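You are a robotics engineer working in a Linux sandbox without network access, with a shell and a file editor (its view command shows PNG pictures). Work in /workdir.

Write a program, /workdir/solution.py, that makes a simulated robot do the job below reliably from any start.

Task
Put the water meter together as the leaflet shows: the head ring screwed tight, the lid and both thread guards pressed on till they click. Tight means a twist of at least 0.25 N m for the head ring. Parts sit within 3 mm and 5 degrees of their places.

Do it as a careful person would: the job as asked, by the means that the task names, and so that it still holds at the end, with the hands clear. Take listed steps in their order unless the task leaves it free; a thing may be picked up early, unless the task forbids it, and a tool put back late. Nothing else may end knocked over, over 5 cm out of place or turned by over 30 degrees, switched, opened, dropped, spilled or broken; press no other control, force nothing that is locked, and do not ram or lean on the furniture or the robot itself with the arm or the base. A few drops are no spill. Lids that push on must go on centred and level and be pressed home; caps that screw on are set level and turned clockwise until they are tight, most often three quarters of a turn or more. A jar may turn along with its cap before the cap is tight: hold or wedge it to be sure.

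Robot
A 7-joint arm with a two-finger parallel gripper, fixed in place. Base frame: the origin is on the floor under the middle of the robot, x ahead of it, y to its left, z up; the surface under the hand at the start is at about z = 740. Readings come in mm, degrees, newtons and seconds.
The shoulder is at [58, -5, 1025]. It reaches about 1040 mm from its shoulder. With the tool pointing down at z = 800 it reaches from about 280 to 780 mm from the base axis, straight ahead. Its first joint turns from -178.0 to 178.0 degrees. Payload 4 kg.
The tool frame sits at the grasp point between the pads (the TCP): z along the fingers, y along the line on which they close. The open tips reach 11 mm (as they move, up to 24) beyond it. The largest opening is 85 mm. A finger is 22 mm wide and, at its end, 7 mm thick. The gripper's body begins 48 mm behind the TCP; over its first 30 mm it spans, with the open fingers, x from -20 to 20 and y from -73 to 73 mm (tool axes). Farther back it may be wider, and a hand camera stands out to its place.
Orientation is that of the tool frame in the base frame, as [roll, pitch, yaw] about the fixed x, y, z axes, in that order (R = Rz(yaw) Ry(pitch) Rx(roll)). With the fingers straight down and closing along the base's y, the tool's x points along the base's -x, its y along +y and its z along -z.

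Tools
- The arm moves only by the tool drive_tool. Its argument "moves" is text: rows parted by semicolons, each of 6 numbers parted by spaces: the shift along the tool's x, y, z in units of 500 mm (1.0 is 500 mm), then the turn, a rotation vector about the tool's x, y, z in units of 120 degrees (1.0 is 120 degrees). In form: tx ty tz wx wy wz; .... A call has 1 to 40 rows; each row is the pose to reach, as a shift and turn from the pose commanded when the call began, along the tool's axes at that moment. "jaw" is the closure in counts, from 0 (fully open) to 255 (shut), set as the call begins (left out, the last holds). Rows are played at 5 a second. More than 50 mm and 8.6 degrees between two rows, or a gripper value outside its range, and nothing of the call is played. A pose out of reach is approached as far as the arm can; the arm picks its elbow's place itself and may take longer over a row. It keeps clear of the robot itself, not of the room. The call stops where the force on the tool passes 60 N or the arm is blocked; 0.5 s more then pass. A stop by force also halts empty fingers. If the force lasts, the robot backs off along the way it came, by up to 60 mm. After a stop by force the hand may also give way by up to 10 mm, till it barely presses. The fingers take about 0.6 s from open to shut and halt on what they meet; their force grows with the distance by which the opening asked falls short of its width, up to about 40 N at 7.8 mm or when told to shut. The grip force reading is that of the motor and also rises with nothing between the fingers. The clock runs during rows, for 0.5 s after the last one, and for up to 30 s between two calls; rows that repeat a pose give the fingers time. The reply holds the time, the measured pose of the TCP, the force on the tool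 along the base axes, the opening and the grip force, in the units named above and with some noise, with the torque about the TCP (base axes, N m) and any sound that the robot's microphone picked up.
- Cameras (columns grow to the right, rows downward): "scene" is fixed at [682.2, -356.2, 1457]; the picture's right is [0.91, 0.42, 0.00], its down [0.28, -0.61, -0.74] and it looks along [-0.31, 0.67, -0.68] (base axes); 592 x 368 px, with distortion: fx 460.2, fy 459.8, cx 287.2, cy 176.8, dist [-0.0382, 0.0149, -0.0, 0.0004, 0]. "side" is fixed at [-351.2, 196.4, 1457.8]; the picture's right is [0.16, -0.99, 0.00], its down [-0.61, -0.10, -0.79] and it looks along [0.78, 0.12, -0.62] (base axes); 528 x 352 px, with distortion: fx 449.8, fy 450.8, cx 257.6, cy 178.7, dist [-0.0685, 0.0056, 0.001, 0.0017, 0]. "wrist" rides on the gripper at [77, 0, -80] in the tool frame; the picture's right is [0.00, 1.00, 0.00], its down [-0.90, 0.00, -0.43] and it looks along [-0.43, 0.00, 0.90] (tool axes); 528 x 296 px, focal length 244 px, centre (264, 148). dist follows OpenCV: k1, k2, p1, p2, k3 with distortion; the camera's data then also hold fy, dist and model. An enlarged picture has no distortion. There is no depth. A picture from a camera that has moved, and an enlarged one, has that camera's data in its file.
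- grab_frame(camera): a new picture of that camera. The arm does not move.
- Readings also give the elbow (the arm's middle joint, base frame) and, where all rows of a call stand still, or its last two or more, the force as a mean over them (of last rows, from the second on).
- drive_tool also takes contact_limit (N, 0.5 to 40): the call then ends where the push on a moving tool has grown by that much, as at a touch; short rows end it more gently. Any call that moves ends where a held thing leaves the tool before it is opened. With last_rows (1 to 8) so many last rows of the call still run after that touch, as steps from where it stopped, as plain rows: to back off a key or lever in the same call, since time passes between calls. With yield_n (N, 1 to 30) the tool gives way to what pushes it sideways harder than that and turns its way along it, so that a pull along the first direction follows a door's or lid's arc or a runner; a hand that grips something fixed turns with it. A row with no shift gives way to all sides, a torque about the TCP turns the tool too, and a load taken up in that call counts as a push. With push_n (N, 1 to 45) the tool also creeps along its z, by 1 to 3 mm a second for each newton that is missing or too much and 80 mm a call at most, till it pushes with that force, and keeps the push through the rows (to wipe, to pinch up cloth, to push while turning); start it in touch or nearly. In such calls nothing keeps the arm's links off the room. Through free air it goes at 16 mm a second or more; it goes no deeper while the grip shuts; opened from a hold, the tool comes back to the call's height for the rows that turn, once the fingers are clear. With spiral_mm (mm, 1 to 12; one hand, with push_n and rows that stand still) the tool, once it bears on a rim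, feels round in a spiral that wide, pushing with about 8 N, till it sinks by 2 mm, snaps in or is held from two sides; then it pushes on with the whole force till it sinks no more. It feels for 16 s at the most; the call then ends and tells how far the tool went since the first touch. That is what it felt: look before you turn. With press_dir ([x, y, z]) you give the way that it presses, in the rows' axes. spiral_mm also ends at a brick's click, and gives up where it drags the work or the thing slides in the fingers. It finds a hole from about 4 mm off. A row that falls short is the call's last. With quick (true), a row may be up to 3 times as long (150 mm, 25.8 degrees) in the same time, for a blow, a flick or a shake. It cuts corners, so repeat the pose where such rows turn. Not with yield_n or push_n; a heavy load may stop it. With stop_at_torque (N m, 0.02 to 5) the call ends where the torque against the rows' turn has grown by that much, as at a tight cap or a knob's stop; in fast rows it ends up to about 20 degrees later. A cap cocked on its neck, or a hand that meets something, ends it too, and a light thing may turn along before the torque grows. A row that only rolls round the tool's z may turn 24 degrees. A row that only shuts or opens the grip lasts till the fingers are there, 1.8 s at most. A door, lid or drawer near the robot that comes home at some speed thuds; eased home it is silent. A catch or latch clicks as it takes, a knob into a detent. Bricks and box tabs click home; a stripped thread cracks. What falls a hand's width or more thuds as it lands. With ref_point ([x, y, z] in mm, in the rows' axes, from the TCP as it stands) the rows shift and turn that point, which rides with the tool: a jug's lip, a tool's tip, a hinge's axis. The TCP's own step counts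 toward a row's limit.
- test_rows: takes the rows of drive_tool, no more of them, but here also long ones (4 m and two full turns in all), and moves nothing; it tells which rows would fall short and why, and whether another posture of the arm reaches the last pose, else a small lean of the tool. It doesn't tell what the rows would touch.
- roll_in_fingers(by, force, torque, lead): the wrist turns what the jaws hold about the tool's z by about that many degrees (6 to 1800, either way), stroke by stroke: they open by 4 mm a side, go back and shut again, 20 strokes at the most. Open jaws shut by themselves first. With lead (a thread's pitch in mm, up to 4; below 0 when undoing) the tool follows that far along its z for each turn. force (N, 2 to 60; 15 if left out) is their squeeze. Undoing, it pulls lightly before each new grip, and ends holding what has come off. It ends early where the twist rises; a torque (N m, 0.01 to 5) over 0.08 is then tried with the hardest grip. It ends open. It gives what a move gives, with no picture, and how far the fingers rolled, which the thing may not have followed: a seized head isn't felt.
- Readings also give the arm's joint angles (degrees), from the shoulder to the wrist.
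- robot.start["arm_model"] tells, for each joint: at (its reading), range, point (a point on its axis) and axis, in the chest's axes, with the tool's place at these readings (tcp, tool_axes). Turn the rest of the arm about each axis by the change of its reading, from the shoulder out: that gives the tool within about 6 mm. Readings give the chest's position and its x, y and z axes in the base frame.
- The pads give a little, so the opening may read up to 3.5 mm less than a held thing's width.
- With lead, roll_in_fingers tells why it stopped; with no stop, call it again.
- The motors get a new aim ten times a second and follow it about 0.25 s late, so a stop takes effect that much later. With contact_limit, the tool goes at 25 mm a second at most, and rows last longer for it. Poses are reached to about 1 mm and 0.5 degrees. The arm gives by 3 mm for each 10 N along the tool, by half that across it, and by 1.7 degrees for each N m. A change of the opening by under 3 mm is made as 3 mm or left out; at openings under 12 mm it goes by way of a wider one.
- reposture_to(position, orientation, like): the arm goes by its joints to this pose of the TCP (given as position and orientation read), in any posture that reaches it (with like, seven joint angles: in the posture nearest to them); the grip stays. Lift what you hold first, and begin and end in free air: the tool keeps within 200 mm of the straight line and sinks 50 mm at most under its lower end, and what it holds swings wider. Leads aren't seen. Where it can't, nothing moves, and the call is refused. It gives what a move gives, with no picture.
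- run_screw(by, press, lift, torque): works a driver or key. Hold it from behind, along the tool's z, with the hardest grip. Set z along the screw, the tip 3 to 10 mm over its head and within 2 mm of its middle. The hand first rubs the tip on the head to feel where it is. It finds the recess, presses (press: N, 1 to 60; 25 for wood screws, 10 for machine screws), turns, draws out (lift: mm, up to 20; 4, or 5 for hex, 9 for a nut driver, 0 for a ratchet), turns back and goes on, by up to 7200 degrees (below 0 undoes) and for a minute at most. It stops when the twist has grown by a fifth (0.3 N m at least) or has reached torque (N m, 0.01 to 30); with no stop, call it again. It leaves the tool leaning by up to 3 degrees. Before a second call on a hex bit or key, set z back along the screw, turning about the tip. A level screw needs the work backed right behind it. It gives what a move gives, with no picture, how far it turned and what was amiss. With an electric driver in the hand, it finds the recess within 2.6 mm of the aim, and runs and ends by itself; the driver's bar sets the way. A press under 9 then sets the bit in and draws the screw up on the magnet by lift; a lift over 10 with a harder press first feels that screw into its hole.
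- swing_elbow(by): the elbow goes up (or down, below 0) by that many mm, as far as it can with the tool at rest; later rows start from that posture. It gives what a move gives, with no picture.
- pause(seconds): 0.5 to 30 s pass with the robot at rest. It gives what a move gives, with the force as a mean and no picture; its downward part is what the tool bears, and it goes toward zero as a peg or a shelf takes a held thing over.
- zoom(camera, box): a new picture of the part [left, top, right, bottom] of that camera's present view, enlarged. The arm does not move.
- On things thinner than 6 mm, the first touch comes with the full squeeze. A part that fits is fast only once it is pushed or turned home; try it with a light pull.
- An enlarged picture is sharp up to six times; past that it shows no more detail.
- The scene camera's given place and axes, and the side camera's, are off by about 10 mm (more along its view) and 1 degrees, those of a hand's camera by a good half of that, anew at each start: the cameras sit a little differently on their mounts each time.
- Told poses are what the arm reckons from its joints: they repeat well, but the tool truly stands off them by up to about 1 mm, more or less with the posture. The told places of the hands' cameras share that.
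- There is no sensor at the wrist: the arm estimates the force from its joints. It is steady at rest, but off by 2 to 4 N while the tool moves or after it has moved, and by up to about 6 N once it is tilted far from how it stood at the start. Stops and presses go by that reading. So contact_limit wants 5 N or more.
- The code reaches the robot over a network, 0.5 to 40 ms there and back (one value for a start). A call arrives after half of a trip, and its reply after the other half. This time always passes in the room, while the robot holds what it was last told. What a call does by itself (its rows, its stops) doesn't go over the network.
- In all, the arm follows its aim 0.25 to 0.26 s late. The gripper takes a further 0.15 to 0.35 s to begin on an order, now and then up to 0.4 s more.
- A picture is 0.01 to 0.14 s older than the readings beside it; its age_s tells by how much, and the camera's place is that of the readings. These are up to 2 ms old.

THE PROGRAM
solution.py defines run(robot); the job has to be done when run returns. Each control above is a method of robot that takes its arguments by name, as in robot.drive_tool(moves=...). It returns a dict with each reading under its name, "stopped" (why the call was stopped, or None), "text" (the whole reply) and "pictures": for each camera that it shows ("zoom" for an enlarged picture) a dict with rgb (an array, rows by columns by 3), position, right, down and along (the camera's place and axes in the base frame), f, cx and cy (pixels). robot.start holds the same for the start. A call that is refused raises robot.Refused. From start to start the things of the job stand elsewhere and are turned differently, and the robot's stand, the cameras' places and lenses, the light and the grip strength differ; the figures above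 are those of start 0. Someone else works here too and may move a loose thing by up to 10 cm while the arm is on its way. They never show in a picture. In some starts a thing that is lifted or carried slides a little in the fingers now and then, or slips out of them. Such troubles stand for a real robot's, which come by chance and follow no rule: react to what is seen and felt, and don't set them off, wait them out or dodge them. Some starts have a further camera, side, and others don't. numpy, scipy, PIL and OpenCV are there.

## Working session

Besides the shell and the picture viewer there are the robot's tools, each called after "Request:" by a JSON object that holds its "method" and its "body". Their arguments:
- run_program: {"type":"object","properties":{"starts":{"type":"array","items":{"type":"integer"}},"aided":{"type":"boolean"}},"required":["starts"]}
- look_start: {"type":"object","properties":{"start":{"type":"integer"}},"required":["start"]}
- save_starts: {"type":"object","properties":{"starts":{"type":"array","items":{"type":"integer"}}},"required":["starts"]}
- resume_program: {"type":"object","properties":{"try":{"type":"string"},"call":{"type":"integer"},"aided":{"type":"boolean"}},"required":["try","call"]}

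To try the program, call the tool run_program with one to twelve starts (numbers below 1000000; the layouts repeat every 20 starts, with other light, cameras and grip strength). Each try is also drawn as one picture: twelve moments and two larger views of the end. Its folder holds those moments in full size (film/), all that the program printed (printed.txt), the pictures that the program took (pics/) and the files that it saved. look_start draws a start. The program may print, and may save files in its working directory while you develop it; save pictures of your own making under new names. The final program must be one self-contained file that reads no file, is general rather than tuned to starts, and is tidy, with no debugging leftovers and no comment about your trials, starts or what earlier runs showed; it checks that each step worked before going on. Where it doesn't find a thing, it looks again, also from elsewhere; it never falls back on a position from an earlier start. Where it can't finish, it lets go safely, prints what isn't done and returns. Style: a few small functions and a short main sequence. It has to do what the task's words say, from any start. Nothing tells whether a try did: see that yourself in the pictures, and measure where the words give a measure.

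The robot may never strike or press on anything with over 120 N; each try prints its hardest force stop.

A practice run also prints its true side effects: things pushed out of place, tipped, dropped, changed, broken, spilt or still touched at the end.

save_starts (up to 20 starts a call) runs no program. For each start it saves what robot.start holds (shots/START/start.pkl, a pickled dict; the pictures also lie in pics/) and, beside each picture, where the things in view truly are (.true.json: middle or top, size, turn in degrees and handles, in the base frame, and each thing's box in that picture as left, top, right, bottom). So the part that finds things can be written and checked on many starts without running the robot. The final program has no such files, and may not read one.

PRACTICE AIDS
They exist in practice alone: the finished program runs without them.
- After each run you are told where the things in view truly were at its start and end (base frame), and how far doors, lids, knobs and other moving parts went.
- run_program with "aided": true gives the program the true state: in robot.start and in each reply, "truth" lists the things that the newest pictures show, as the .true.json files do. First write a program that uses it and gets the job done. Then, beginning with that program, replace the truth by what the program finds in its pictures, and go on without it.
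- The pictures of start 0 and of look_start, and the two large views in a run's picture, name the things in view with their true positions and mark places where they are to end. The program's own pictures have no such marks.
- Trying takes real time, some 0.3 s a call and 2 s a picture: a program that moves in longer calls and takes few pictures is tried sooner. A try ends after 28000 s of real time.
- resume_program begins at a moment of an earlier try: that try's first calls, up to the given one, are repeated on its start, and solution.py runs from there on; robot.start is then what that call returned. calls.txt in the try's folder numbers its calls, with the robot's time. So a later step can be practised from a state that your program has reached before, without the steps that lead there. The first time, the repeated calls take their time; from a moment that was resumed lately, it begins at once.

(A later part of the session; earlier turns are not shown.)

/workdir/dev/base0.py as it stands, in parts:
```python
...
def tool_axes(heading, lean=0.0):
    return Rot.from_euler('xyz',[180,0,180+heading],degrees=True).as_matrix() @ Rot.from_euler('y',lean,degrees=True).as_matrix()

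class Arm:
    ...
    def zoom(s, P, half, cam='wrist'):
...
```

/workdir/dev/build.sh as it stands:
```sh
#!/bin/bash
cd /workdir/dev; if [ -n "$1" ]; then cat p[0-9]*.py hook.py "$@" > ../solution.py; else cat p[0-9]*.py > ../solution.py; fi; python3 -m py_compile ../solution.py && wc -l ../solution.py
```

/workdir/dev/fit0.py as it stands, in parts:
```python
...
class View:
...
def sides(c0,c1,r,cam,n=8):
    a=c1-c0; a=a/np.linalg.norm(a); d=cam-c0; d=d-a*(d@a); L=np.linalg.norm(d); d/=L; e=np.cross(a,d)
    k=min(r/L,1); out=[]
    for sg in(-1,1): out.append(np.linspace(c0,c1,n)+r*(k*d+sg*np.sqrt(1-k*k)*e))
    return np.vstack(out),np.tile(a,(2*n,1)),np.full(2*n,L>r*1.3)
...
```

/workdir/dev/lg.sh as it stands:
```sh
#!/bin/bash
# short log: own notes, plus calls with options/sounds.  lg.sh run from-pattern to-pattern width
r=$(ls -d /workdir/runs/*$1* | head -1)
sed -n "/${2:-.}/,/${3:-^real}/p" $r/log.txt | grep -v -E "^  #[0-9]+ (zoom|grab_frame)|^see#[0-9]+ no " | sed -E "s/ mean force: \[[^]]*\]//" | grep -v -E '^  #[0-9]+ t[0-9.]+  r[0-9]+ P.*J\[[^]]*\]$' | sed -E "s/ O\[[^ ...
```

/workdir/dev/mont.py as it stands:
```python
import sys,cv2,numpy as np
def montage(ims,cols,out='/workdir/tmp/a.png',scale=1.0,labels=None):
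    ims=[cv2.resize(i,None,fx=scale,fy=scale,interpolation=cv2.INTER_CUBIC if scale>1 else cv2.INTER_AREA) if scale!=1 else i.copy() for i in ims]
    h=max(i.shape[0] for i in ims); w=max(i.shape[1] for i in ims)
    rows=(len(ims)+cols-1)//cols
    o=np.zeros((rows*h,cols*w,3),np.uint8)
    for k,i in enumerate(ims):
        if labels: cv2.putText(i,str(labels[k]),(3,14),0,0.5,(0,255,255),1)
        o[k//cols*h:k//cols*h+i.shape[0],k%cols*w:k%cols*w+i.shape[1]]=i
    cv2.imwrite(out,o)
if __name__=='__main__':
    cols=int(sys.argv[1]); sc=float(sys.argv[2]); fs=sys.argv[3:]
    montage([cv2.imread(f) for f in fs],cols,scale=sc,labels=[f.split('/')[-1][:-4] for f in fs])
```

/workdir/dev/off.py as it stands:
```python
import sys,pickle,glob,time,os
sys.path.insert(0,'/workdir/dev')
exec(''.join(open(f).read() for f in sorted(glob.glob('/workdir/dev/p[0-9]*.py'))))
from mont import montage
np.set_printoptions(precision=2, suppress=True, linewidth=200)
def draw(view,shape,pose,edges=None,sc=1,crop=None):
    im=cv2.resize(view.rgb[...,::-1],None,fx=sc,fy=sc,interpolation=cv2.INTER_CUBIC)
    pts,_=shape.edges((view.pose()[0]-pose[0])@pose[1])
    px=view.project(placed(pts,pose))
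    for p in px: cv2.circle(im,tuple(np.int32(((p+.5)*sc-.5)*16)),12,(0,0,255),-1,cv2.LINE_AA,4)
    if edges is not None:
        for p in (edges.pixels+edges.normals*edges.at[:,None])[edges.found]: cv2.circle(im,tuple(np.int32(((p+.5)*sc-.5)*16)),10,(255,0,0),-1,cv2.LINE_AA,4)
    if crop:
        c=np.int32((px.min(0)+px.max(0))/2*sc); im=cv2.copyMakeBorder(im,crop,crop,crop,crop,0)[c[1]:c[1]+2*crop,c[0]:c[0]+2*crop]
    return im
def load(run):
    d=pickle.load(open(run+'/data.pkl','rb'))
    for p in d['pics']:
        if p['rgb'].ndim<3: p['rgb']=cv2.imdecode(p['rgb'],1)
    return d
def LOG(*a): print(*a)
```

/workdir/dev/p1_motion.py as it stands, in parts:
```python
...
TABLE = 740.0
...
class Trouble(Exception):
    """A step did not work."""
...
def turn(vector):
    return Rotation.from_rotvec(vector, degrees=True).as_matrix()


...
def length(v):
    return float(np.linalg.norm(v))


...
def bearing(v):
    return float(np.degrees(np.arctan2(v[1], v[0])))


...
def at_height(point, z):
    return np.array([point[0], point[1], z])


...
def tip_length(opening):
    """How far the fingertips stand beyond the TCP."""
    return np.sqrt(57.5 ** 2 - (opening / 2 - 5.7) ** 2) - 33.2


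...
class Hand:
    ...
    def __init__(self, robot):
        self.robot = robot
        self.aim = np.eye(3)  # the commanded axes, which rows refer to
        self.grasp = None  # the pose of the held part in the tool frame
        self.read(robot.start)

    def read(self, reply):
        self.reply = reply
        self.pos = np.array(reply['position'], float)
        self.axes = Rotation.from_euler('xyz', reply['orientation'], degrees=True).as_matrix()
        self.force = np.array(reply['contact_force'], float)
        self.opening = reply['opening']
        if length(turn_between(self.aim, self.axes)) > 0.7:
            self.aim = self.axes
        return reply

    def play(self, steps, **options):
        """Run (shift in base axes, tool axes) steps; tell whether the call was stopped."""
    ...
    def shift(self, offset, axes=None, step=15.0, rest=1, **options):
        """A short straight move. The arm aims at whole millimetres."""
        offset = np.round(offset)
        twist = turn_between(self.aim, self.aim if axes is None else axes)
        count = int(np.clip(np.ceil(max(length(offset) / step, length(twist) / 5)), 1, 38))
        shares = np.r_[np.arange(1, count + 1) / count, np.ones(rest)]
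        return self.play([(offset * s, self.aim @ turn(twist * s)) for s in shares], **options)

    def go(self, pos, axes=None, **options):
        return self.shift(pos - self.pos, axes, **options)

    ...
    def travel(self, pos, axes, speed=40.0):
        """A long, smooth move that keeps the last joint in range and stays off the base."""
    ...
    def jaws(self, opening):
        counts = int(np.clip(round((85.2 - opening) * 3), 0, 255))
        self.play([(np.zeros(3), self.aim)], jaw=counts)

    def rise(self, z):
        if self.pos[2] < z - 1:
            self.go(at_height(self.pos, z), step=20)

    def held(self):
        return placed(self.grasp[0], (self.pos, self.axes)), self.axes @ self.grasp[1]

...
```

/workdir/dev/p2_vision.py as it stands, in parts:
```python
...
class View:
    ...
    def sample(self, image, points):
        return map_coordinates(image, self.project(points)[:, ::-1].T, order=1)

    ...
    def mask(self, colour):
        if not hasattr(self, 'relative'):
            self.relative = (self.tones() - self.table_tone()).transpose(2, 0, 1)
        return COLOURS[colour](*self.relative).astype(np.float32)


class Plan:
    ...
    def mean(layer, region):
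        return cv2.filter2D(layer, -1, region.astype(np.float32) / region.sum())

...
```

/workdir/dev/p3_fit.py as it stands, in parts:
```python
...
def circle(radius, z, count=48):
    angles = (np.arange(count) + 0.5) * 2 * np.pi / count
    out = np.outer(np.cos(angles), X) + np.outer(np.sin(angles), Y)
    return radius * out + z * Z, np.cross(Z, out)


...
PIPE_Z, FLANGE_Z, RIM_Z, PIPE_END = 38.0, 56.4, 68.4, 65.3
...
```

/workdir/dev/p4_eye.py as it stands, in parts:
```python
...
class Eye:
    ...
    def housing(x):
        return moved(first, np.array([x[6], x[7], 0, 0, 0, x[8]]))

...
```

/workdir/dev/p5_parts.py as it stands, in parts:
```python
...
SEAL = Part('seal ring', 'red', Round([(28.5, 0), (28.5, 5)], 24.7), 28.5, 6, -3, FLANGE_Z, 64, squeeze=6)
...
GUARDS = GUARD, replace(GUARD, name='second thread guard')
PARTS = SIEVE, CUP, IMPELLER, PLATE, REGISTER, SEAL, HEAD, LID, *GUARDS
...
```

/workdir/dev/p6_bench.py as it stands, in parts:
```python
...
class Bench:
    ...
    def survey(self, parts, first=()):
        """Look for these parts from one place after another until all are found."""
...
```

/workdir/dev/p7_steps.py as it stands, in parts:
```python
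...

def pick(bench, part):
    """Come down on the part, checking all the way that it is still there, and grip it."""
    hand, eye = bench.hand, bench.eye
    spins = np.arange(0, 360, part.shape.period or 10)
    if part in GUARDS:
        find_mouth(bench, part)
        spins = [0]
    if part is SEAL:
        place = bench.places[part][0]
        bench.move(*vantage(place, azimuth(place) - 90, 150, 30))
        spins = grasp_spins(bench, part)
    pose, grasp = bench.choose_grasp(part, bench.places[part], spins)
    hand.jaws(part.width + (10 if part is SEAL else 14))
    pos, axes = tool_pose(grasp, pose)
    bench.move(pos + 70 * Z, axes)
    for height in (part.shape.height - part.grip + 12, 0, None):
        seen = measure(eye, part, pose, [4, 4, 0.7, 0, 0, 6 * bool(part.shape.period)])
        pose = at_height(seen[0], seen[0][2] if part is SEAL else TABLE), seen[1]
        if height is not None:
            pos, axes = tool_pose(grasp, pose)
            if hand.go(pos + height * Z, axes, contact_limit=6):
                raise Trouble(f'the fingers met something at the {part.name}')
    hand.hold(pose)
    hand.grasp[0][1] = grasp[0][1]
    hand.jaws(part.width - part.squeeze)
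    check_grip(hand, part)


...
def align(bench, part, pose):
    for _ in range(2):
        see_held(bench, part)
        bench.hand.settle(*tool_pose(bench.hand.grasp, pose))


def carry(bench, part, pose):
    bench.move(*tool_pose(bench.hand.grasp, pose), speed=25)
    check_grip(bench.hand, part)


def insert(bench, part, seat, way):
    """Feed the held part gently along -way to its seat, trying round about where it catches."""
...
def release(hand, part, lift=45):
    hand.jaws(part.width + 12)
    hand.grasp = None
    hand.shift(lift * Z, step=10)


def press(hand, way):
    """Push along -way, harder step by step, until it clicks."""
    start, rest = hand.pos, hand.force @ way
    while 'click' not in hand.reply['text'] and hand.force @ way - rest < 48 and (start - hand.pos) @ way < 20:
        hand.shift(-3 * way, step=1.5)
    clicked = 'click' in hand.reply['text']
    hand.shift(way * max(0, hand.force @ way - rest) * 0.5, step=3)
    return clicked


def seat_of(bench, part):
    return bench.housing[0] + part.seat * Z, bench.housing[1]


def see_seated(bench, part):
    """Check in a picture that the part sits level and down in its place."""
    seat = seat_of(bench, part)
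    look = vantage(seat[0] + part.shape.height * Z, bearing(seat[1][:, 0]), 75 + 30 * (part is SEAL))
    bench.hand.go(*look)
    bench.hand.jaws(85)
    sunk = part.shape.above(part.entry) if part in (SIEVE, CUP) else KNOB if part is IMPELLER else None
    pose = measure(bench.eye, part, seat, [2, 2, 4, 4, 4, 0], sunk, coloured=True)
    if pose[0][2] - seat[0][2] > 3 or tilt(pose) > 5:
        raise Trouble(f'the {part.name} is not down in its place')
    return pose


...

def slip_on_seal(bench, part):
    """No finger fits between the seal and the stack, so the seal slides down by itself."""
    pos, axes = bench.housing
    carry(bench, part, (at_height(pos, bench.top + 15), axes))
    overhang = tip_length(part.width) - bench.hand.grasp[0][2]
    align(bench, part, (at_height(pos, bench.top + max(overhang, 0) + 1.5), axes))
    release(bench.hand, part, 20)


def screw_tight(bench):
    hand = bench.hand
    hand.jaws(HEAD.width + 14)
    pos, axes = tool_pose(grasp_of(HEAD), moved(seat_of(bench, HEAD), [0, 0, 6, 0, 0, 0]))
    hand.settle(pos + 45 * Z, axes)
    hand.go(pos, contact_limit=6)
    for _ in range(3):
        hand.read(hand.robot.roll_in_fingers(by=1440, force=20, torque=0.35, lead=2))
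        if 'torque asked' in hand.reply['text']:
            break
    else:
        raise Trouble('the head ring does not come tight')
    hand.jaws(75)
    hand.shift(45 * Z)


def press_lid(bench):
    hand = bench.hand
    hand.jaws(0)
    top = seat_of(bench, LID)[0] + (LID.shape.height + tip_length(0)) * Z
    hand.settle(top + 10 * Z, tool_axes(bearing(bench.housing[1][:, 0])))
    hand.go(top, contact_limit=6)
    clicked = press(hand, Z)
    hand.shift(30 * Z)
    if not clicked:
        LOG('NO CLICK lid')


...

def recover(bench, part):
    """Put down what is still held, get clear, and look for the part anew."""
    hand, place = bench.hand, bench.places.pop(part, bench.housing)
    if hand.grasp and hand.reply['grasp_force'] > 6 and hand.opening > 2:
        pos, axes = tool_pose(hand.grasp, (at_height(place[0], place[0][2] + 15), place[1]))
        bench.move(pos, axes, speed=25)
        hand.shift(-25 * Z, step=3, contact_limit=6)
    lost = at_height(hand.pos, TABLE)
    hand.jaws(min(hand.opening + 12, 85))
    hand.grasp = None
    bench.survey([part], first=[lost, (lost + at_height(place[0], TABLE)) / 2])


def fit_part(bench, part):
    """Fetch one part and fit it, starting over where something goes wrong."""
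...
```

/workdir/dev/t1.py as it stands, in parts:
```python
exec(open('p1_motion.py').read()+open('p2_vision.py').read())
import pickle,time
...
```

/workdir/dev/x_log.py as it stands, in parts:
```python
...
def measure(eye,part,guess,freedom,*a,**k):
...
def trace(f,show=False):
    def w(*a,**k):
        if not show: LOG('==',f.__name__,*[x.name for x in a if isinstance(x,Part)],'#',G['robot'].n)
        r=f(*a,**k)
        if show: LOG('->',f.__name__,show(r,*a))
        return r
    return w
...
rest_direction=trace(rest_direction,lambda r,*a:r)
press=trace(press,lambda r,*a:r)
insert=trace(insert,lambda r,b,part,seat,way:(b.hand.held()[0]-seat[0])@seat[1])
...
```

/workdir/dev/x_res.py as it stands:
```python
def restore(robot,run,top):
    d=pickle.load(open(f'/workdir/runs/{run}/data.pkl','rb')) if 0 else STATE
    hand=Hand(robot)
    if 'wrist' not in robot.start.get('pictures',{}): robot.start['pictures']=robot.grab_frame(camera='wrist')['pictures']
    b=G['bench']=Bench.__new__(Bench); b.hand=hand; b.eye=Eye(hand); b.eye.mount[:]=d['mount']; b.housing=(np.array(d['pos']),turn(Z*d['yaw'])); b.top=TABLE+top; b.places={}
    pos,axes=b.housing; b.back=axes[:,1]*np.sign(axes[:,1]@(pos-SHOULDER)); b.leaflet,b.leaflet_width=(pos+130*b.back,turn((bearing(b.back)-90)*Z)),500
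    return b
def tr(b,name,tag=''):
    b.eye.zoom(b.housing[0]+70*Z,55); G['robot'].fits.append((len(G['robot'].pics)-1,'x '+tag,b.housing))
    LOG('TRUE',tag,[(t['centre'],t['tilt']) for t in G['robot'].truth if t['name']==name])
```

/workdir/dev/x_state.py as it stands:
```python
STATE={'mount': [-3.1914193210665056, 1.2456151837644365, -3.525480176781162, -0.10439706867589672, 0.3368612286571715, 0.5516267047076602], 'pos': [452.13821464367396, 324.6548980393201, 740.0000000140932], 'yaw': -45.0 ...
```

View /workdir/tmp/a.png

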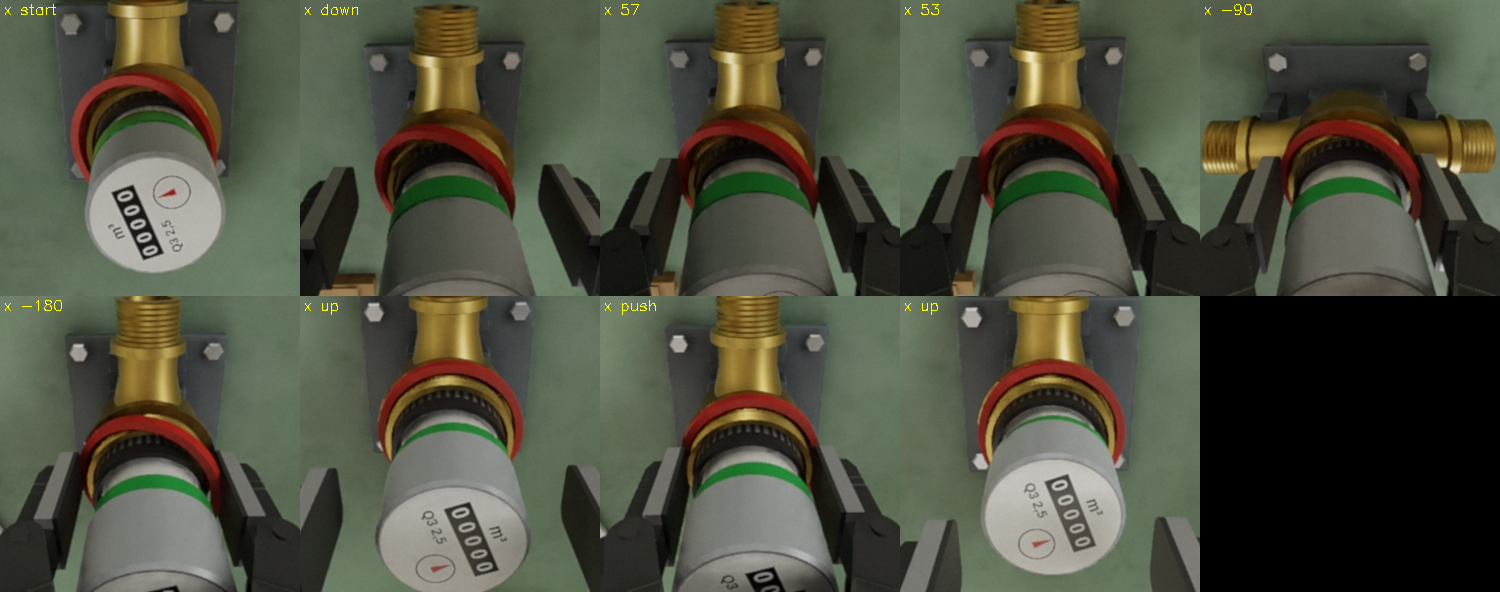

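```bash
cd /workdir/dev; python3 - <<'E'
s=open('p7_steps.py').read()
a=s.index('def slip_on_seal'); b=s.index('def screw_tight')
s=s[:a]+'''def over_meter(bench, tips, opening, turned=0):
    """The tool pose on the meter's axis with the fingertips at this height over the table."""
    pos, axes = bench.housing
    return pos + (tips + tip_length(opening)) * Z, tool_axes(bearing(axes[:, 0]) + turned)


def seal_is_down(bench):
    """Whether the seal shows on the flange from both sides."""
    hand, pos = bench.hand, bench.housing[0]
    ring = pos + np.vstack([circle(28.5, FLANGE_Z + 3)[0], circle(26.3, FLANGE_Z + 5)[0]])
    for turned in (-180, 0):
        hand.travel(*over_meter(bench, bench.top - TABLE + 15, 74, turned))
        view = bench.eye.zoom(pos + FLANGE_Z * Z, 40)
        near = ring[(ring - pos) @ hand.axes[:, 0] > 14]
        if view.sample(view.mask('red'), near).mean() < 0.85:
            return False
    return True


def ease_seal_down(bench):
    """Centre the seal with a light pinch and a half turn, then nudge it down with the tips."""
    hand = bench.hand
    hand.travel(*over_meter(bench, bench.top - TABLE + 15, 74))
    hand.go(*over_meter(bench, FLANGE_Z + 2, 54), contact_limit=6)
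    hand.jaws(54)
    hand.go(*over_meter(bench, FLANGE_Z + 2, 54, -170))
    hand.jaws(70)
    hand.go(*over_meter(bench, 90, 50, -170))
    hand.jaws(50)
    hand.go(*over_meter(bench, FLANGE_Z + 5, 50, -170), step=3, contact_limit=6)
    hand.jaws(74)
    hand.rise(bench.top + 25)


def slip_on_seal(bench, part):
    """No finger fits between the seal and the stack, so the seal slides down by itself."""
    hand, (pos, axes) = bench.hand, bench.housing
    carry(bench, part, (at_height(pos, bench.top + 15), axes))
    overhang = max(tip_length(part.width) - hand.grasp[0][2], 0)
    align(bench, part, (at_height(pos, bench.top + overhang + 1.5), axes))
    release(hand, part, 20)
    hand.jaws(74)
    for tries_left in range(3, -1, -1):
        if seal_is_down(bench):
            return
        if tries_left:
            ease_seal_down(bench)
    raise Trouble('the seal ring is not down on the flange')


'''+s[b:]
s=s.replace("""            see_seated(bench, part)
            del""","""            if part is not SEAL:
                see_seated(bench, part)
            del""")
s=s.replace(", 75 + 30 * (part is SEAL))",", 75)")
open('p7_steps.py','w').write(s)
s=open('x_log.py').read()
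s=s.replace("press=trace","seal_is_down=trace(seal_is_down,lambda r,*a:r)\npress=trace")
open('x_log.py','w').write(s)
E
cat > x_3.py <<'E'
def _run(robot):
    b=restore(robot,'',120); hand=b.hand
    hand.jaws(74)
    while not seal_is_down(b): ease_seal_down(b)
    todo=list(PARTS[6:])
    b.survey(todo)
    for p in todo: fit_part(b,p)
    hand.rise(TABLE+220)
E
./build.sh x_log.py x_state.py x_res.py x_3.py
```

```text
1182 ../solution.py
```

Request:
{"method": "resume_program", "body": {"try": "022_start0", "call": 186, "aided": true}}

```text
start 0: the program ran to its end; ended at 762 s after 299 calls; force stops 2, the hardest at 76 N; side effects: none; picture: runs/024_start0/film.png
truly, at the start (base frame, mm): sieve basket middle [250.0, 366.0, 752.0], turned 73.0 degrees; measuring cup middle [326.0, 639.0, 755.0], turned -177.0 degrees; impeller middle [380.0, 243.0, 763.0], turned 166.0 degrees; bearing plate middle [356.0, 390.0, 747.0], turned 27.0 degrees; dial register middle [145.0, 442.0, 752.0], turned 141.0 degrees; seal ring middle [491.0, 159.0, 752.0], turned -45.0 degrees; head ring middle [405.0, 106.0, 771.0], turned 14.0 degrees; dial lid middle [544.0, 77.0, 746.0], turned 64.0 degrees; thread guard middle [294.0, 429.0, 756.0], turned -127.0 degrees; thread guard middle [357.0, 191.0, 756.0], turned -102.0 degrees; leaflet middle [653.0, 472.0, 873.0], turned -27.0 degrees
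truly, at the end (base frame, mm): sieve basket middle [452.0, 326.0, 804.0], turned 96.0 degrees; measuring cup middle [452.0, 326.0, 810.0], turned -153.0 degrees; bearing plate middle [452.0, 326.0, 828.0], turned 41.0 degrees; dial register middle [453.0, 325.0, 847.0], turned 155.0 degrees; seal ring middle [453.0, 326.0, 798.0], turned -119.0 degrees; head ring middle [452.0, 325.0, 833.0], turned 102.0 degrees; dial lid middle [452.0, 325.0, 865.0], turned 177.0 degrees; thread guard middle [497.0, 281.0, 777.0], turned -134.0 degrees; thread guard middle [409.0, 368.0, 777.0], turned -135.0 degrees; leaflet middle [653.0, 472.0, 873.0], turned -27.0 degrees
truly, parts that move: brown mailer right inner wall turns from 90 (shut) to 0 (open) degrees: 0 at the start, 0 to 0 on the way, 0 at the end; brown mailer right wall top turns from 90 (shut) to 0 (open) degrees: 0 at the start, 0 to 0 on the way, 0 at the end
```

```bash
cd /workdir/dev; ./lg.sh 024 | grep -v -E "pick \[|measure_loose|'jaw'" | cut -c1-230 | head -70
```

```text
-> seal_is_down False
 #8 {'cl': 6} r6 P[452, 324.7, 818.3] F[-0.5, 1.1, -2.9] op74.5 g0.1
 #14 {'cl': 6} r11 P[451.7, 324.3, 822] F[0.9, -0.2, -2.8] op50.0 g0.1
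-> seal_is_down False
 #23 {'cl': 6} r6 P[452.5, 323.9, 819.5] F[-0.3, 0.6, -2] op74.0 g0.1
 #29 {'cl': 6} r11 P[452.5, 325.1, 821.3] F[0.6, -0.5, -1.3] op49.6 g0.0
-> seal_is_down True
== fit_part head ring # 52
-> choose_grasp (-120, 'pitch', 0)
 #57 {'cl': 6} r4 P[404.7, 105.6, 835.7] F[-1.4, 2.3, -2.1] op63.6 g0.1
 #59 {'cl': 6} r4 P[404.4, 105.6, 796.7] F[0.7, 0.1, -1.7] op63.6 g0.0
see#64 ok head ring see_held [452.8 324.8 875.8 ] d [0.1 0.1 0.6] rot [-0.1 -0.1 0. ] tilt 0.2 sup 0.8 T[453, 326, 907], 0)
see#66 ok head ring see_held [451.6 324.9 862.5] d [-0.1 0.0 -0.0] rot [0.0 0.0 0. ] tilt 0.2 sup 0.8 T[452, 326, 894], 0)
 #69 {'cl': 6} r23 P[452.1, 324.8, 863.8] F[0.9, 0.3, -5] op49.6 g19.7 stopped in row 22: the force on the tool changed by as much as was asked; the commanded pose now lies on the row's line, as far a
-> insert [-0.4 -0.1 6.7]
 #74 {'cl': 6} r5 P[452.6, 323.8, 863.8] F[-0.1, 1.4, -3.3] op65.3 g0.0
 #75 roll_in_fingers{'by': 1440, 'force': 20, 'torque': 0.3, 'lead': 2} r1 P[452.3, 324.8, 860.8] F[-0.3, 0.9, -2.8] op74.0 g0.0 fingers rolled: 1020.0 strokes: 6
 #76 roll_in_fingers{'by': 1440, 'force': 20, 'torque': 0.3, 'lead': 2} r1 P[452, 325.2, 860.1] F[1.6, 2.8, -2.7] op74.0 g0.1 fingers rolled: 60.0 strokes: 3 stopped: the twist at the wrist rose to th
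 #79 r36 P[451.3, 323.7, 932] F[0.2, 1, -2.8] op74.0 g0.0 out of reach, approached as far as the arm can: row 29 (row 29: joint 6, 7 at its end (1 is at the shoulder); short by 2.0 mm and 5.0 degrees)
see#81 ok head ring see_seated [452.9 325.3 802.0] d [0.1 1.0 1.0] rot [ 0.0 -0.0 -0. ] tilt 0.1 sup 0.6 T[452, 325, 832], 0)
== fit_part dial lid # 81
-> choose_grasp (-130, 'pitch', 0)
 #87 {'cl': 6} r5 P[543.4, 76.9, 783.8] F[2, 1.6, -2.9] op70.0 g0.1
 #89 {'cl': 6} r3 P[543.6, 76.5, 762.2] F[0.1, 0.8, -2.3] op70.0 g0.1
see#95 ok dial lid see_held [451.6 324.7 881.1 ] d [ 0.2 -0.2 1.6 ] rot [ 0.1 -0.3 0. ] tilt 0.4 sup 0.8 T[452, 325, 886], 0)
see#97 ok dial lid see_held [452.1 324.5 866.7 ] d [-0.3 0.1 0.0] rot [ 0.1 0.1 -0. ] tilt 0.3 sup 0.8 T[453, 325, 871], 0)
 #99 {'cl': 6} r5 P[452.4, 324.5, 880.7] F[1, 1.7, -2] op55.6 g19.2 stopped in row 4: the force on the tool changed by as much as was asked; the commanded pose now lies on the row's line, as far along
-> insert [-0.0 0.0 3.1 ]
 #105 {'cl': 6} r2 P[452, 324.4, 893.7] F[2.4, 1.6, -0.8] op0.0 g30.5
 #110 r3 P[452, 324.6, 892.5] F[-4.9, -2.8, 23.8] op0.0 g29.5 heard: snap
-> press False
NO CLICK lid
see#120 ok dial lid see_seated [452.2 325.1 859.1] d [-0.2 0.4 2.1] rot [-0.1 0.2 0. ] tilt 0.2 sup 0.8 T[452, 325, 863], 0)
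== fit_part thread guard # 120
see#124 ok thread guard find_mouth [357.2 190.4 739.7] d [-0.2 -1.0 -0.2] rot [0. 0. 0.5] tilt 0.0 sup 0.7 T[294, 429, 756], 90) T[357, 191, 756], 90)
-> mouth_contrast 0.08
see#130 ok thread guard find_mouth [357.2 190.0 739.5 ] d [ 0.1 -0.3 -0.2] rot [ 0. -0. 0.1] tilt 0.0 sup 0.6 T[294, 429, 756], 90) T[357, 191, 756], 90)
-> mouth_contrast 0.1
-> choose_grasp (142, 'pitch', 0)
 #138 {'cl': 6} r3 P[357.1, 190.4, 807.8] F[0.5, 2.3, -2] op47.3 g0.1
 #140 {'cl': 6} r4 P[358.1, 191.2, 767.6] F[-0.2, -0.4, -3.2] op47.3 g0.0
see#147 ok thread guard see_held [393.9 382.6 770.6] d [0.7 0.0 0.2] rot [ 0.1 -0.6 0.0] tilt 0.6 sup 0.7 T[294, 429, 756], 90) T[393, 384, 788], 90)
see#149 ok thread guard see_held [396.7 379.8 761.7 ] d [-0.0 0.0 -0.0] rot [ 0.1 -0.0 0.0] tilt 0.3 sup 0.8 T[294, 429, 756], 90) T[395, 381, 779], 89)
 #151 {'cl': 6} r8 P[401.3, 375.1, 789] F[0.4, 2.5, -2.2] op32.8 g34.2 stopped in row 6: the force on the tool changed by as much as was asked; the commanded pose now lies on the row's line, as far al
-> insert [-10.9 -0.1 0.1 ]
 #162 r3 P[410.5, 366.8, 789.2] F[-15.1, 17.4, -6.1] op32.8 g34.0 heard: snap
 #171 r3 P[411.7, 365.6, 789] F[0.1, -0.2, -3] op32.8 g34.1 stops so far: 1 stopped in row 3: the arm was blocked (hand on something outside); the commanded pose is now the measured one
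 #172 r3 P[411.7, 365.6, 789] F[-2.9, 4.4, -3.6] op32.8 g34.5 stops so far: 1
 #173 r3 P[411.7, 365.6, 789] F[-6, 7.7, -1.7] op32.8 g34.0 stops so far: 1
 #174 r3 P[411.7, 365.6, 789] F[-7.4, 9.1, -3.9] op32.8 g34.3 stops so far: 1
 #175 r3 P[411.8, 365.6, 789] F[-10.3, 12.6, -1.8] op32.8 g34.1 stops so far: 1
 #176 r3 P[411.8, 365.6, 788.9] F[-13.6, 15, -4.1] op32.8 g34.6 stops so far: 1
 #177 r3 P[411.7, 365.6, 788.9] F[-15.2, 16.7, -1.2] op33.2 g34.3 stops so far: 1
 #178 r3 P[411.7, 365.6, 789] F[-19.5, 20.8, -2.9] op33.2 g34.8 stops so far: 1
 #179 r3 P[412.7, 365, 789.2] F[-19.1, 21.8, -3.6] op33.2 g35.7 stops so far: 1
 #180 r3 P[413.1, 364.2, 789.6] F[-19.3, 24.5, -4] op33.2 g36.3 stops so far: 1
 #181 r3 P[414.1, 363.5, 789.6] F[-21.6, 26.7, -3.6] op33.2 g36.2 stops so far: 1
 #182 r3 P[415, 362.4, 790.1] F[-20.6, 21.7, -1.7] op33.2 g35.7 stops so far: 1
 #183 r3 P[415.5, 361.9, 790.3] F[-28.9, 26.9, 0.7] op32.8 g36.2 stops so far: 1
 #184 r3 P[415.3, 361.5, 790.9] F[-34.8, 34, 2.2] op33.2 g35.4 heard: pop stops so far: 1
 #185 r3 P[415.2, 362.3, 791] F[-3.3, 4.4, -1.6] op33.2 g34.4 stops so far: 2, the hardest at 63 N stopped in row 3: the force on the tool passed its limit at 63 N (the readings are from after the sto
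 #186 r3 P[415.1, 362.1, 790.8] F[-5.3, 7.1, -2.3] op33.2 g34.3 stops so far: 2, the hardest at 63 N
 #187 r3 P[415.1, 362, 790.8] F[-8.1, 10.3, -2.1] op33.2 g34.9 stops so far: 2, the hardest at 63 N
 #188 r3 P[415.1, 362, 790.8] F[-10.4, 12, -2] op33.2 g35.1 stops so far: 2, the hardest at 63 N
 #189 r3 P[415.2, 361.9, 790.7] F[-13.2, 15, -2.1] op33.2 g35.2 stops so far: 2, the hardest at 63 N
 #190 r3 P[415.2, 361.9, 790.7] F[-15.5, 16.8, -1.8] op33.2 g34.4 stops so far: 2, the hardest at 63 N
 #191 r3 P[415.3, 361.8, 790.7] F[-18.1, 19.9, -2.8] op33.2 g34.4 stops so far: 2, the hardest at 63 N
 #192 r3 P[415.3, 361.8, 790.7] F[-21, 21.3, -1.5] op33.2 g34.7 stops so far: 2, the hardest at 63 N
 #193 r3 P[415.4, 361.6, 790.7] F[-23.9, 24.3, -1.5] op33.2 g34.9 stops so far: 2, the hardest at 63 N
 #194 r3 P[415.5, 361.6, 790.7] F[-26.1, 27.3, -1.8] op33.2 g34.5 stops so far: 2, the hardest at 63 N
```

```bash
cd /workdir; f(){ sed -E "s/ J\[[^]]*\]//; s/ mean force: \[[^]]*\]//; s/ t[0-9.]+ / /" | cut -c1-190; }; grep -E '^  #(10[5-9]|11[0-8]) ' runs/024_start0/log.txt | f; grep -E '^  #(15[1-9]|16[0-5]) ' runs/024_start0/log.txt | f; grep -n -E 'heard|TROUBLE|mouth_c|^real' runs/024_start0/log.txt | f; grep -E '#7[5-9] ' runs/024_start0/log.txt | cut -c1-520
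```

```text
  #105 {'contact_limit': 6} r2 P[452.0, 324.4, 893.7] O[179.8, 0.0, 134.9] F[2.4, 1.6, -0.8] M[-0.27, 0.22, 0.06] op0.0 g30.5
  #106  r3 P[452.2, 324.6, 893.6] O[179.7, 0.0, 134.9] F[1.7, 1.2, 3.5] M[-0.28, 0.23, 0.06] op0.0 g30.3
  #107  r3 P[452.4, 324.7, 893.5] O[179.7, 0.0, 135.0] F[0.0, 0.1, 9.0] M[-0.32, 0.28, 0.08] op0.0 g30.1
  #108  r3 P[452.4, 324.8, 893.4] O[179.6, -0.1, 135.0] F[-1.5, -0.9, 14.2] M[-0.35, 0.32, 0.09] op0.0 g29.9
  #109  r3 P[452.3, 324.8, 893.3] O[179.5, -0.1, 135.0] F[-3.0, -1.9, 19.7] M[-0.37, 0.33, 0.09] op0.0 g29.8
  #110  r3 P[452.0, 324.6, 892.5] O[179.5, -0.1, 134.9] F[-4.9, -2.8, 23.8] M[-0.36, 0.26, 0.17] op0.0 g29.5 heard: snap
  #111  r3 P[452.0, 324.5, 892.5] O[179.4, -0.1, 134.9] F[-6.4, -3.9, 29.1] M[-0.38, 0.28, 0.17] op0.0 g29.8
  #112  r3 P[452.0, 324.5, 892.5] O[179.4, -0.1, 134.9] F[-7.8, -4.7, 34.6] M[-0.44, 0.31, 0.17] op0.0 g30.6
  #113  r3 P[451.9, 324.5, 892.5] O[179.3, -0.1, 134.9] F[-9.1, -5.9, 39.8] M[-0.42, 0.33, 0.18] op0.0 g30.0
  #114  r3 P[451.9, 324.5, 892.4] O[179.2, -0.2, 134.9] F[-10.3, -6.7, 45.2] M[-0.48, 0.37, 0.18] op0.0 g29.5
  #115  r3 P[451.9, 324.4, 892.4] O[179.1, -0.2, 134.9] F[-11.6, -7.6, 50.4] M[-0.52, 0.38, 0.18] op0.0 g29.6
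  #116  r10 P[452.0, 324.7, 892.6] O[179.7, 0.0, 134.9] F[0.1, 0.2, 4.7] M[-0.26, 0.13, 0.19] op0.0 g29.8
  #117  r3 P[451.9, 325.3, 919.7] O[179.8, 0.0, 134.9] F[0.2, 2.0, -2.4] M[-0.28, 0.02, 0.0] op0.0 g30.7
  #118  r3 P[452.3, 324.2, 943.4] O[-179.6, 0.3, 134.9] F[0.5, 0.4, -3.7] M[-0.16, 0.02, 0.08] op0.0 g30.2
  #151 {'contact_limit': 6} r8 P[401.3, 375.1, 789.0] O[179.9, -0.9, 135.1] F[0.4, 2.5, -2.2] M[-0.41, 0.07, 0.14] op32.8 g34.2 stopped in row 6: the force on the tool changed by as much as 
  #152  r3 P[401.8, 374.8, 788.7] O[179.9, -1.2, 135.2] F[-1.8, 5.3, -4.4] M[-0.36, 0.1, 0.12] op32.8 g34.7
  #153  r3 P[404.8, 371.9, 789.3] O[180.0, -0.8, 134.8] F[1.3, 1.7, -3.5] M[-0.28, -0.07, 0.03] op32.8 g34.0
  #154  r3 P[406.9, 369.9, 789.4] O[-180.0, -0.9, 134.9] F[0.0, 0.9, -3.0] M[-0.15, -0.12, -0.04] op32.8 g34.2
  #155  r3 P[409.0, 367.7, 789.1] O[-179.9, -0.8, 134.8] F[-0.8, 0.2, -3.2] M[-0.04, -0.12, -0.01] op32.8 g34.2
  #156  r3 P[409.3, 367.5, 789.4] O[-179.9, -0.9, 134.9] F[-2.8, 2.2, -4.4] M[0.02, 0.02, 0.09] op32.8 g34.3
  #157  r3 P[409.4, 367.5, 789.3] O[-179.9, -1.1, 135.1] F[-5.6, 4.5, -3.3] M[0.04, 0.02, 0.08] op32.8 g33.9
  #158  r3 P[409.5, 367.4, 789.3] O[-179.9, -1.3, 135.2] F[-8.1, 7.3, -3.4] M[0.07, 0.05, 0.06] op32.8 g34.1
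  #159  r3 P[409.6, 367.4, 789.5] O[-179.9, -1.5, 135.3] F[-9.9, 9.6, -4.7] M[0.08, 0.06, 0.05] op32.8 g34.2
  #160  r3 P[409.6, 367.2, 789.4] O[180.0, -1.7, 135.4] F[-11.8, 12.8, -4.1] M[0.14, 0.09, 0.05] op32.8 g34.2
  #161  r3 P[409.7, 367.1, 789.4] O[-179.9, -1.9, 135.5] F[-13.3, 15.2, -5.7] M[0.17, 0.15, 0.08] op32.8 g33.9
  #162  r3 P[410.5, 366.8, 789.2] O[-179.9, -1.7, 135.3] F[-15.1, 17.4, -6.1] M[0.17, 0.03, -0.15] op32.8 g34.0 heard: snap
  #163  r3 P[410.6, 366.7, 789.2] O[-179.9, -2.0, 135.4] F[-17.7, 20.1, -5.8] M[0.24, 0.09, -0.2] op32.8 g34.2
  #164  r3 P[410.7, 366.6, 789.2] O[-179.9, -2.3, 135.5] F[-19.5, 21.3, -5.7] M[0.31, 0.14, -0.23] op32.8 g34.1
  #165  r3 P[410.8, 366.4, 789.2] O[-179.9, -2.5, 135.7] F[-21.7, 24.1, -5.8] M[0.34, 0.2, -0.24] op32.8 g34.3
139:  #110  r3 P[452.0, 324.6, 892.5] O[179.5, -0.1, 134.9] F[-4.9, -2.8, 23.8] M[-0.36, 0.26, 0.17] op0.0 g29.5 heard: snap
160:-> mouth_contrast 0.038
168:-> mouth_contrast 0.17
206:  #162  r3 P[410.5, 366.8, 789.2] O[-179.9, -1.7, 135.3] F[-15.1, 17.4, -6.1] M[0.17, 0.03, -0.15] op32.8 g34.0 heard: snap
228:  #184  r3 P[415.3, 361.5, 790.9] O[-179.7, -4.3, 135.9] F[-34.8, 34.0, 2.2] M[-1.72, -1.24, -0.25] op33.2 g35.4 heard: pop stops so far: 1
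246:  #201 {'jaw': 121} r1 P[415.8, 361.1, 791.0] O[179.7, -4.1, 136.5] F[1.2, 1.8, -3.1] M[-0.12, 0.23, 0.2] op44.9 g0.0 heard: snap stops so far: 2, the hardest at 63 N
247:  #202  r6 P[428.3, 349.1, 835.7] O[-179.9, -4.3, 136.1] F[0.8, 3.0, -3.2] M[-0.35, 0.09, -0.1] op44.9 g0.1 heard: pop stops so far: 2, the hardest at 63 N
259:-> mouth_contrast 0.168
267:-> mouth_contrast 0.025
305:  #246  r3 P[495.0, 282.3, 789.9] O[180.0, -0.3, -45.9] F[23.7, -14.6, -8.7] M[0.41, 0.51, 0.38] op32.8 g39.0 heard: snap stops so far: 2, the hardest at 63 N
343:  #284  r3 P[489.7, 287.8, 791.9] O[-178.5, -4.4, -48.4] F[25.2, -30.3, -6.5] M[-0.78, -0.54, 0.74] op33.2 g39.8 heard: snap, pop stops so far: 4, the hardest at 63 N
344:  #285  r3 P[490.3, 286.7, 792.4] O[-178.3, -4.6, -47.9] F[0.8, -0.1, -4.3] M[-0.58, -0.56, 0.06] op33.2 g39.4 heard: pop stops so far: 5, the hardest at 76 N stopped in row 3: the force
363:real 460 cpu 4
  #75 t421.3 roll_in_fingers{'by': 1440, 'force': 20, 'torque': 0.35, 'lead': 2} r1 P[452.3, 324.8, 860.8] O[-179.5, 0.7, -165.6] F[-0.3, 0.9, -2.8] M[0.0, 0.04, -0.07] op74.0 g0.0 J[68, 44, 49, 91, -36, 61, -175] mean force: [0.38, 1.41, -3.21] fingers rolled: 1020.0 strokes: 6
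  #76 t446.0 roll_in_fingers{'by': 1440, 'force': 20, 'torque': 0.35, 'lead': 2} r1 P[452.0, 325.2, 860.1] O[-179.7, -0.5, -53.4] F[1.6, 2.8, -2.7] M[-0.3, 0.07, -0.07] op74.0 g0.1 J[52, 38, 19, 90, -14, 54, -82] mean force: [1.6, 3.12, -2.85] fingers rolled: 60.0 strokes: 3 stopped: the twist at the wrist rose to the torque asked for
  #77 t446.7 {'jaw': 31} r1 P[452.0, 325.2, 860.0] O[-179.7, -0.5, -53.4] F[1.6, 2.8, -2.6] M[-0.3, 0.08, -0.06] op74.0 g0.1 J[52, 38, 19, 90, -14, 54, -82] mean force: [1.64, 2.8, -2.65]
  #78 t448.0  r4 P[452.0, 325.2, 905.4] O[-179.6, -0.5, -53.4] F[1.0, 1.4, -2.0] M[-0.15, 0.27, 0.03] op74.0 g0.1 J[52, 35, 20, 87, -12, 60, -83]
  #79 t454.5  r36 P[451.3, 323.7, 932.0] O[180.0, 0.0, 169.5] F[0.2, 1.0, -2.8] M[-0.02, 0.03, 0.0] op74.0 g0.0 J[75, 79, 117, 85, -80, 117, -175] out of reach, approached as far as the arm can: row 29 (row 29: joint 6, 7 at its end (1 is at the shoulder); short by 2.0 mm and 5.0 degrees)
```

```bash
cd /workdir/dev; python3 - <<'E'
s=open('p7_steps.py').read()
a=s.index('def press('); b=s.index('def seat_of')
s=s[:a]+'''def press(hand, way, most, reach=8):
    """Push along -way, harder step by step, until it clicks; take the load off again."""
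    start, rest, asked = hand.pos, hand.force @ way, np.zeros(3)
    while not hand.snaps and hand.force @ way - rest < most and (start - hand.pos) @ way < reach:
        step = np.round(-length(asked) * way - 2.5 * way - asked)
        asked += step
        if hand.shift(step, step=1.5):
            return
    hand.shift(hand.pos - start - asked, step=4)


'''+s[b:]
s=s.replace("    bench.hand.go(*look)\n","    bench.hand.travel(*look)\n")
a=s.index('def press_lid'); b=s.index('def recover')
s=s[:a]+'''def press_home(bench, part, pos, axes, way):
    """Press with the shut fingertips on a place of the part until it clicks."""
    hand = bench.hand
    hand.jaws(0)
    for _ in range(2):
        if not hand.snaps:
            hand.travel(at_height(pos + 8 * way, hand.pos[2]), axes)
            hand.go(pos + 8 * way, contact_limit=6)
            hand.go(pos - 2 * way, step=3, contact_limit=6)
            press(hand, way, 50)
            hand.shift(8 * way)
            hand.shift(35 * Z)
    if not hand.snaps:
        raise Trouble(f'the {part.name} does not click')


def push_on_guard(bench, part):
    hand, (pos, axes) = bench.hand, bench.housing
    out = axes[:, 0] * (-1 if part is GUARDS[0] else 1)
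    seat = pos + part.seat * Z + (PIPE_END - part.entry + 9.5) * out, turn(bearing(-out) * Z)
    carry(bench, part, (seat[0] + (part.entry + 8) * out + 10 * Z, seat[1]))
    insert(bench, part, seat, out)
    press(hand, out, 12, reach=(hand.held()[0] - seat[0]) @ out)
    release(hand, part)
    end = seat[0] + (9.5 + 2 + 11) * out + (16.5 - 6 + tip_length(0)) * Z
    press_home(bench, part, end, tool_axes(bearing(-out)), out)
    bench.places[part] = measure(bench.eye, part, seat, [4, 2, 2, 10, 3, 3])


'''+s[b:]
s=s.replace("                press_lid(bench)","                press_home(bench, part, *over_meter(bench, bench.top - TABLE + 2, 0), Z)")
s=s.replace("            pick(bench, part)\n","            pick(bench, part)\n            bench.hand.snaps = 0\n")
open('p7_steps.py','w').write(s)
s=open('p1_motion.py').read()
s=s.replace("        self.read(robot.start)\n","        self.snaps = 0  # catches heard to take, less those heard to let go\n        self.read(robot.start)\n")
s=s.replace("        self.opening = reply['opening']\n","        self.opening = reply['opening']\n        heard = reply.get('heard') or ''\n        self.snaps += ('snap' in heard or 'click' in heard) - ('pop' in heard)\n")
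open('p1_motion.py','w').write(s)
s=open('x_log.py').read()
s=s.replace("press=trace(press,lambda r,*a:r)","press=trace(press,lambda r,h,*a:(h.snaps,h.force))")
open('x_log.py','w').write(s)
E
cat > t12.py <<'E'
from off import *
d=load('/workdir/runs/024_start0')
pos=d['housing'][0]
for p in d['pics'][:8]:
    T=[t for t in p['truth'] if t['name']=='seal ring']
    v=View(p,d['mount']); ax=Rotation.from_euler('xyz',p['hand'][1],degrees=True).as_matrix()
    o=[]
    for c in (circle(28.5, FLANGE_Z + 3)[0], circle(26.3, FLANGE_Z + 5)[0]):
        ring=pos+c; o.append(v.sample(v.mask('red'),ring[(ring-pos)@ax[:,0]>14]).round(1))
    print(p['n'],T and (T[0]['centre'],T[0]['tilt']),*o)
E
python3 t12.py | head -5
cat > x_3.py <<'E'
def _run(robot):
    b=restore(robot,'',124); hand=b.hand
    LOG({k:v for k,v in robot.start.items() if k not in('pictures','truth','arm_model','text')})
    hand.jaws(0); tr(b,'head ring')
    def yaw(): b.eye.zoom(b.housing[0]+124*Z,30); return [t['yaw'] for t in robot.truth if t['name']=='head ring']
    LOG(yaw())
    for k in range(14):
        hand.play([(np.zeros(3),hand.aim@turn(1.5*Z))]*3); LOG('step',k,hand.reply['moment'],hand.reply.get('heard'),yaw())
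        if abs(hand.reply['moment'][2])>1.3: break
    hand.jaws(70)
E
./build.sh x_log.py x_state.py x_res.py x_3.py; grep -n roll ../runs/024_start0/calls.txt; head -3 ../runs/024_start0/calls.txt
```

```text
1 ([450.0, 323.0, 809.0], 24) [0.  0.  0.  0.  0.  0.  0.  0.  0.  0.  0.  0.6 1.  1.  1.  1. ] [0.  0.  0.  0.  0.  0.  0.  0.1 1.  1.  1.  1.  1.  1.  0.8 1. ]
5 ([450.0, 323.0, 809.0], 24) [0.  0.  1.  1.  1.  0.2 0.  0.  0.  0.  0.  0.  0.  0.  0.  0. ] [0. 0. 1. 1. 1. 1. 1. 1. 1. 1. 0. 0. 0. 0. 0. 0.]
18 ([452.0, 325.0, 798.0], 0) [1. 1. 1. 1. 1. 1. 1. 1. 1. 1. 1. 1. 1. 1. 1. 1.] [1. 1. 1. 1. 1. 1. 1. 1. 1. 1. 1. 1. 1. 1. 1. 1.]
21 ([452.0, 325.0, 798.0], 0) [0.  1.  0.  0.  0.  0.  0.2 0.5 1.  1.  0.8 1.  1.  1.  1.  1. ] [1. 1. 1. 1. 1. 1. 1. 1. 1. 1. 1. 1. 1. 1. 1. 1.]
33 ([453.0, 326.0, 798.0], 0) [1.  1.  0.  0.  0.  0.4 0.7 1.  1.  1.  1.  1.  1.  1.  1.  1. ] [1. 1. 1. 1. 1. 1. 1. 1. 1. 1. 1. 1. 1. 1. 1. 1.]
1193 ../solution.py
261:261 421.3 s roll_in_fingers
262:262 446.0 s roll_in_fingers
1 2.5 s drive_tool
2 2.6 s grab_frame
3 2.8 s zoom
```

Request:
{"method": "resume_program", "body": {"try": "024_start0", "call": 262, "aided": true}}

```text
start 0: the program ran to its end; ended at 466 s after 33 calls; force stops 0; side effects: none; picture: runs/025_start0/film.png
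truly, at the start (base frame, mm): sieve basket middle [250.0, 366.0, 752.0], turned 73.0 degrees; measuring cup middle [326.0, 639.0, 755.0], turned -177.0 degrees; impeller middle [380.0, 243.0, 763.0], turned 166.0 degrees; bearing plate middle [356.0, 390.0, 747.0], turned 27.0 degrees; dial register middle [145.0, 442.0, 752.0], turned 141.0 degrees; seal ring middle [491.0, 159.0, 752.0], turned -45.0 degrees; head ring middle [405.0, 106.0, 771.0], turned 14.0 degrees; dial lid middle [544.0, 77.0, 746.0], turned 64.0 degrees; thread guard middle [294.0, 429.0, 756.0], turned -127.0 degrees; thread guard middle [357.0, 191.0, 756.0], turned -102.0 degrees; leaflet middle [653.0, 472.0, 873.0], turned -27.0 degrees
truly, at the end (base frame, mm): sieve basket middle [452.0, 326.0, 804.0], turned 96.0 degrees; measuring cup middle [452.0, 326.0, 810.0], turned -153.0 degrees; bearing plate middle [452.0, 326.0, 828.0], turned 41.0 degrees; dial register middle [453.0, 325.0, 847.0], turned 155.0 degrees; seal ring middle [453.0, 326.0, 798.0], turned -120.0 degrees; head ring middle [452.0, 325.0, 832.0], turned 83.0 degrees; dial lid middle [544.0, 77.0, 746.0], turned 64.0 degrees; thread guard middle [294.0, 429.0, 756.0], turned -127.0 degrees; thread guard middle [357.0, 191.0, 756.0], turned -102.0 degrees; leaflet middle [653.0, 472.0, 873.0], turned -27.0 degrees
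```

```bash
cd /workdir; cut -c1-600 runs/025_start0/log.txt | grep -v '^  #'
```

```text
{'stopped': 'the twist at the wrist rose to the torque asked for', 'time_s': 446.0, 'position': [452.2, 325.2, 860.1], 'orientation': [-179.7, -0.5, -53.4], 'contact_force': [1.6, 2.8, -2.7], 'mean force': [1.6, 3.12, -2.85], 'moment': [-0.3, 0.07, -0.07], 'opening': 74.0, 'grasp_force': 0.0, 'joint angles': [51.6, 38.2, 19.1, 89.9, -13.8, 53.9, -81.7], 'elbow': [227.1, 202.1, 1353.9], 'chest position': [-0.1, -0.0, 1024.9], 'chest axes': [[1.0, 0.0, 0.0], [0.0, 1.0, 0.0], [0.0, 0.0, 1.0]], 'fingers rolled': 60.0, 'strokes': 3}
TRUE  [([452.0, 325.0, 832.0], 0)]
[83.0]
step 0 [-0.57, 0.35, 0.46] None [83.0]
step 1 [-0.18, 0.2, 0.47] None [83.0]
step 2 [-0.97, 0.94, 0.53] None [83.0]
step 3 [-0.2, -0.07, 0.68] None [83.0]
step 4 [-0.11, -0.06, 0.71] None [83.0]
step 5 [0.13, -0.12, 0.72] None [83.0]
step 6 [0.17, -0.23, 0.62] None [83.0]
step 7 [-0.31, 0.32, 0.65] None [83.0]
step 8 [-0.24, 0.45, 0.73] None [83.0]
step 9 [-0.4, 0.73, 0.52] None [83.0]
step 10 [0.17, -0.16, 0.4] None [83.0]
step 11 [-0.1, -0.08, 0.46] None [83.0]
step 12 [-0.08, 0.08, 0.45] None [83.0]
step 13 [0.2, -0.58, 0.28] None [83.0]
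END
real 39 cpu 0
```

```bash
cd /workdir/dev; cat > t13.py <<'E'
from off import *
d=load(glob.glob(f'/workdir/runs/*{sys.argv[1]}*')[0]); last=None
for p in d['pics']:
    T=[(t['centre'],t['yaw'],t['tilt']) for t in p['truth'] if t['name']==sys.argv[2]]
    if T and T!=last: print(p['n'],T); last=T
E
python3 t13.py 024 'head ring'; grep -c . ../runs/025_start0/calls.txt
```

```text
1 [([405.0, 106.0, 771.0], 14.0, 0)]
64 [([453.0, 326.0, 907.0], 88.0, 0)]
66 [([452.0, 326.0, 894.0], 88.0, 0)]
81 [([452.0, 325.0, 832.0], 83.0, 0)]
203 [([452.0, 325.0, 833.0], 98.0, 0)]
298 [([452.0, 325.0, 833.0], 102.0, 0)]
295
```

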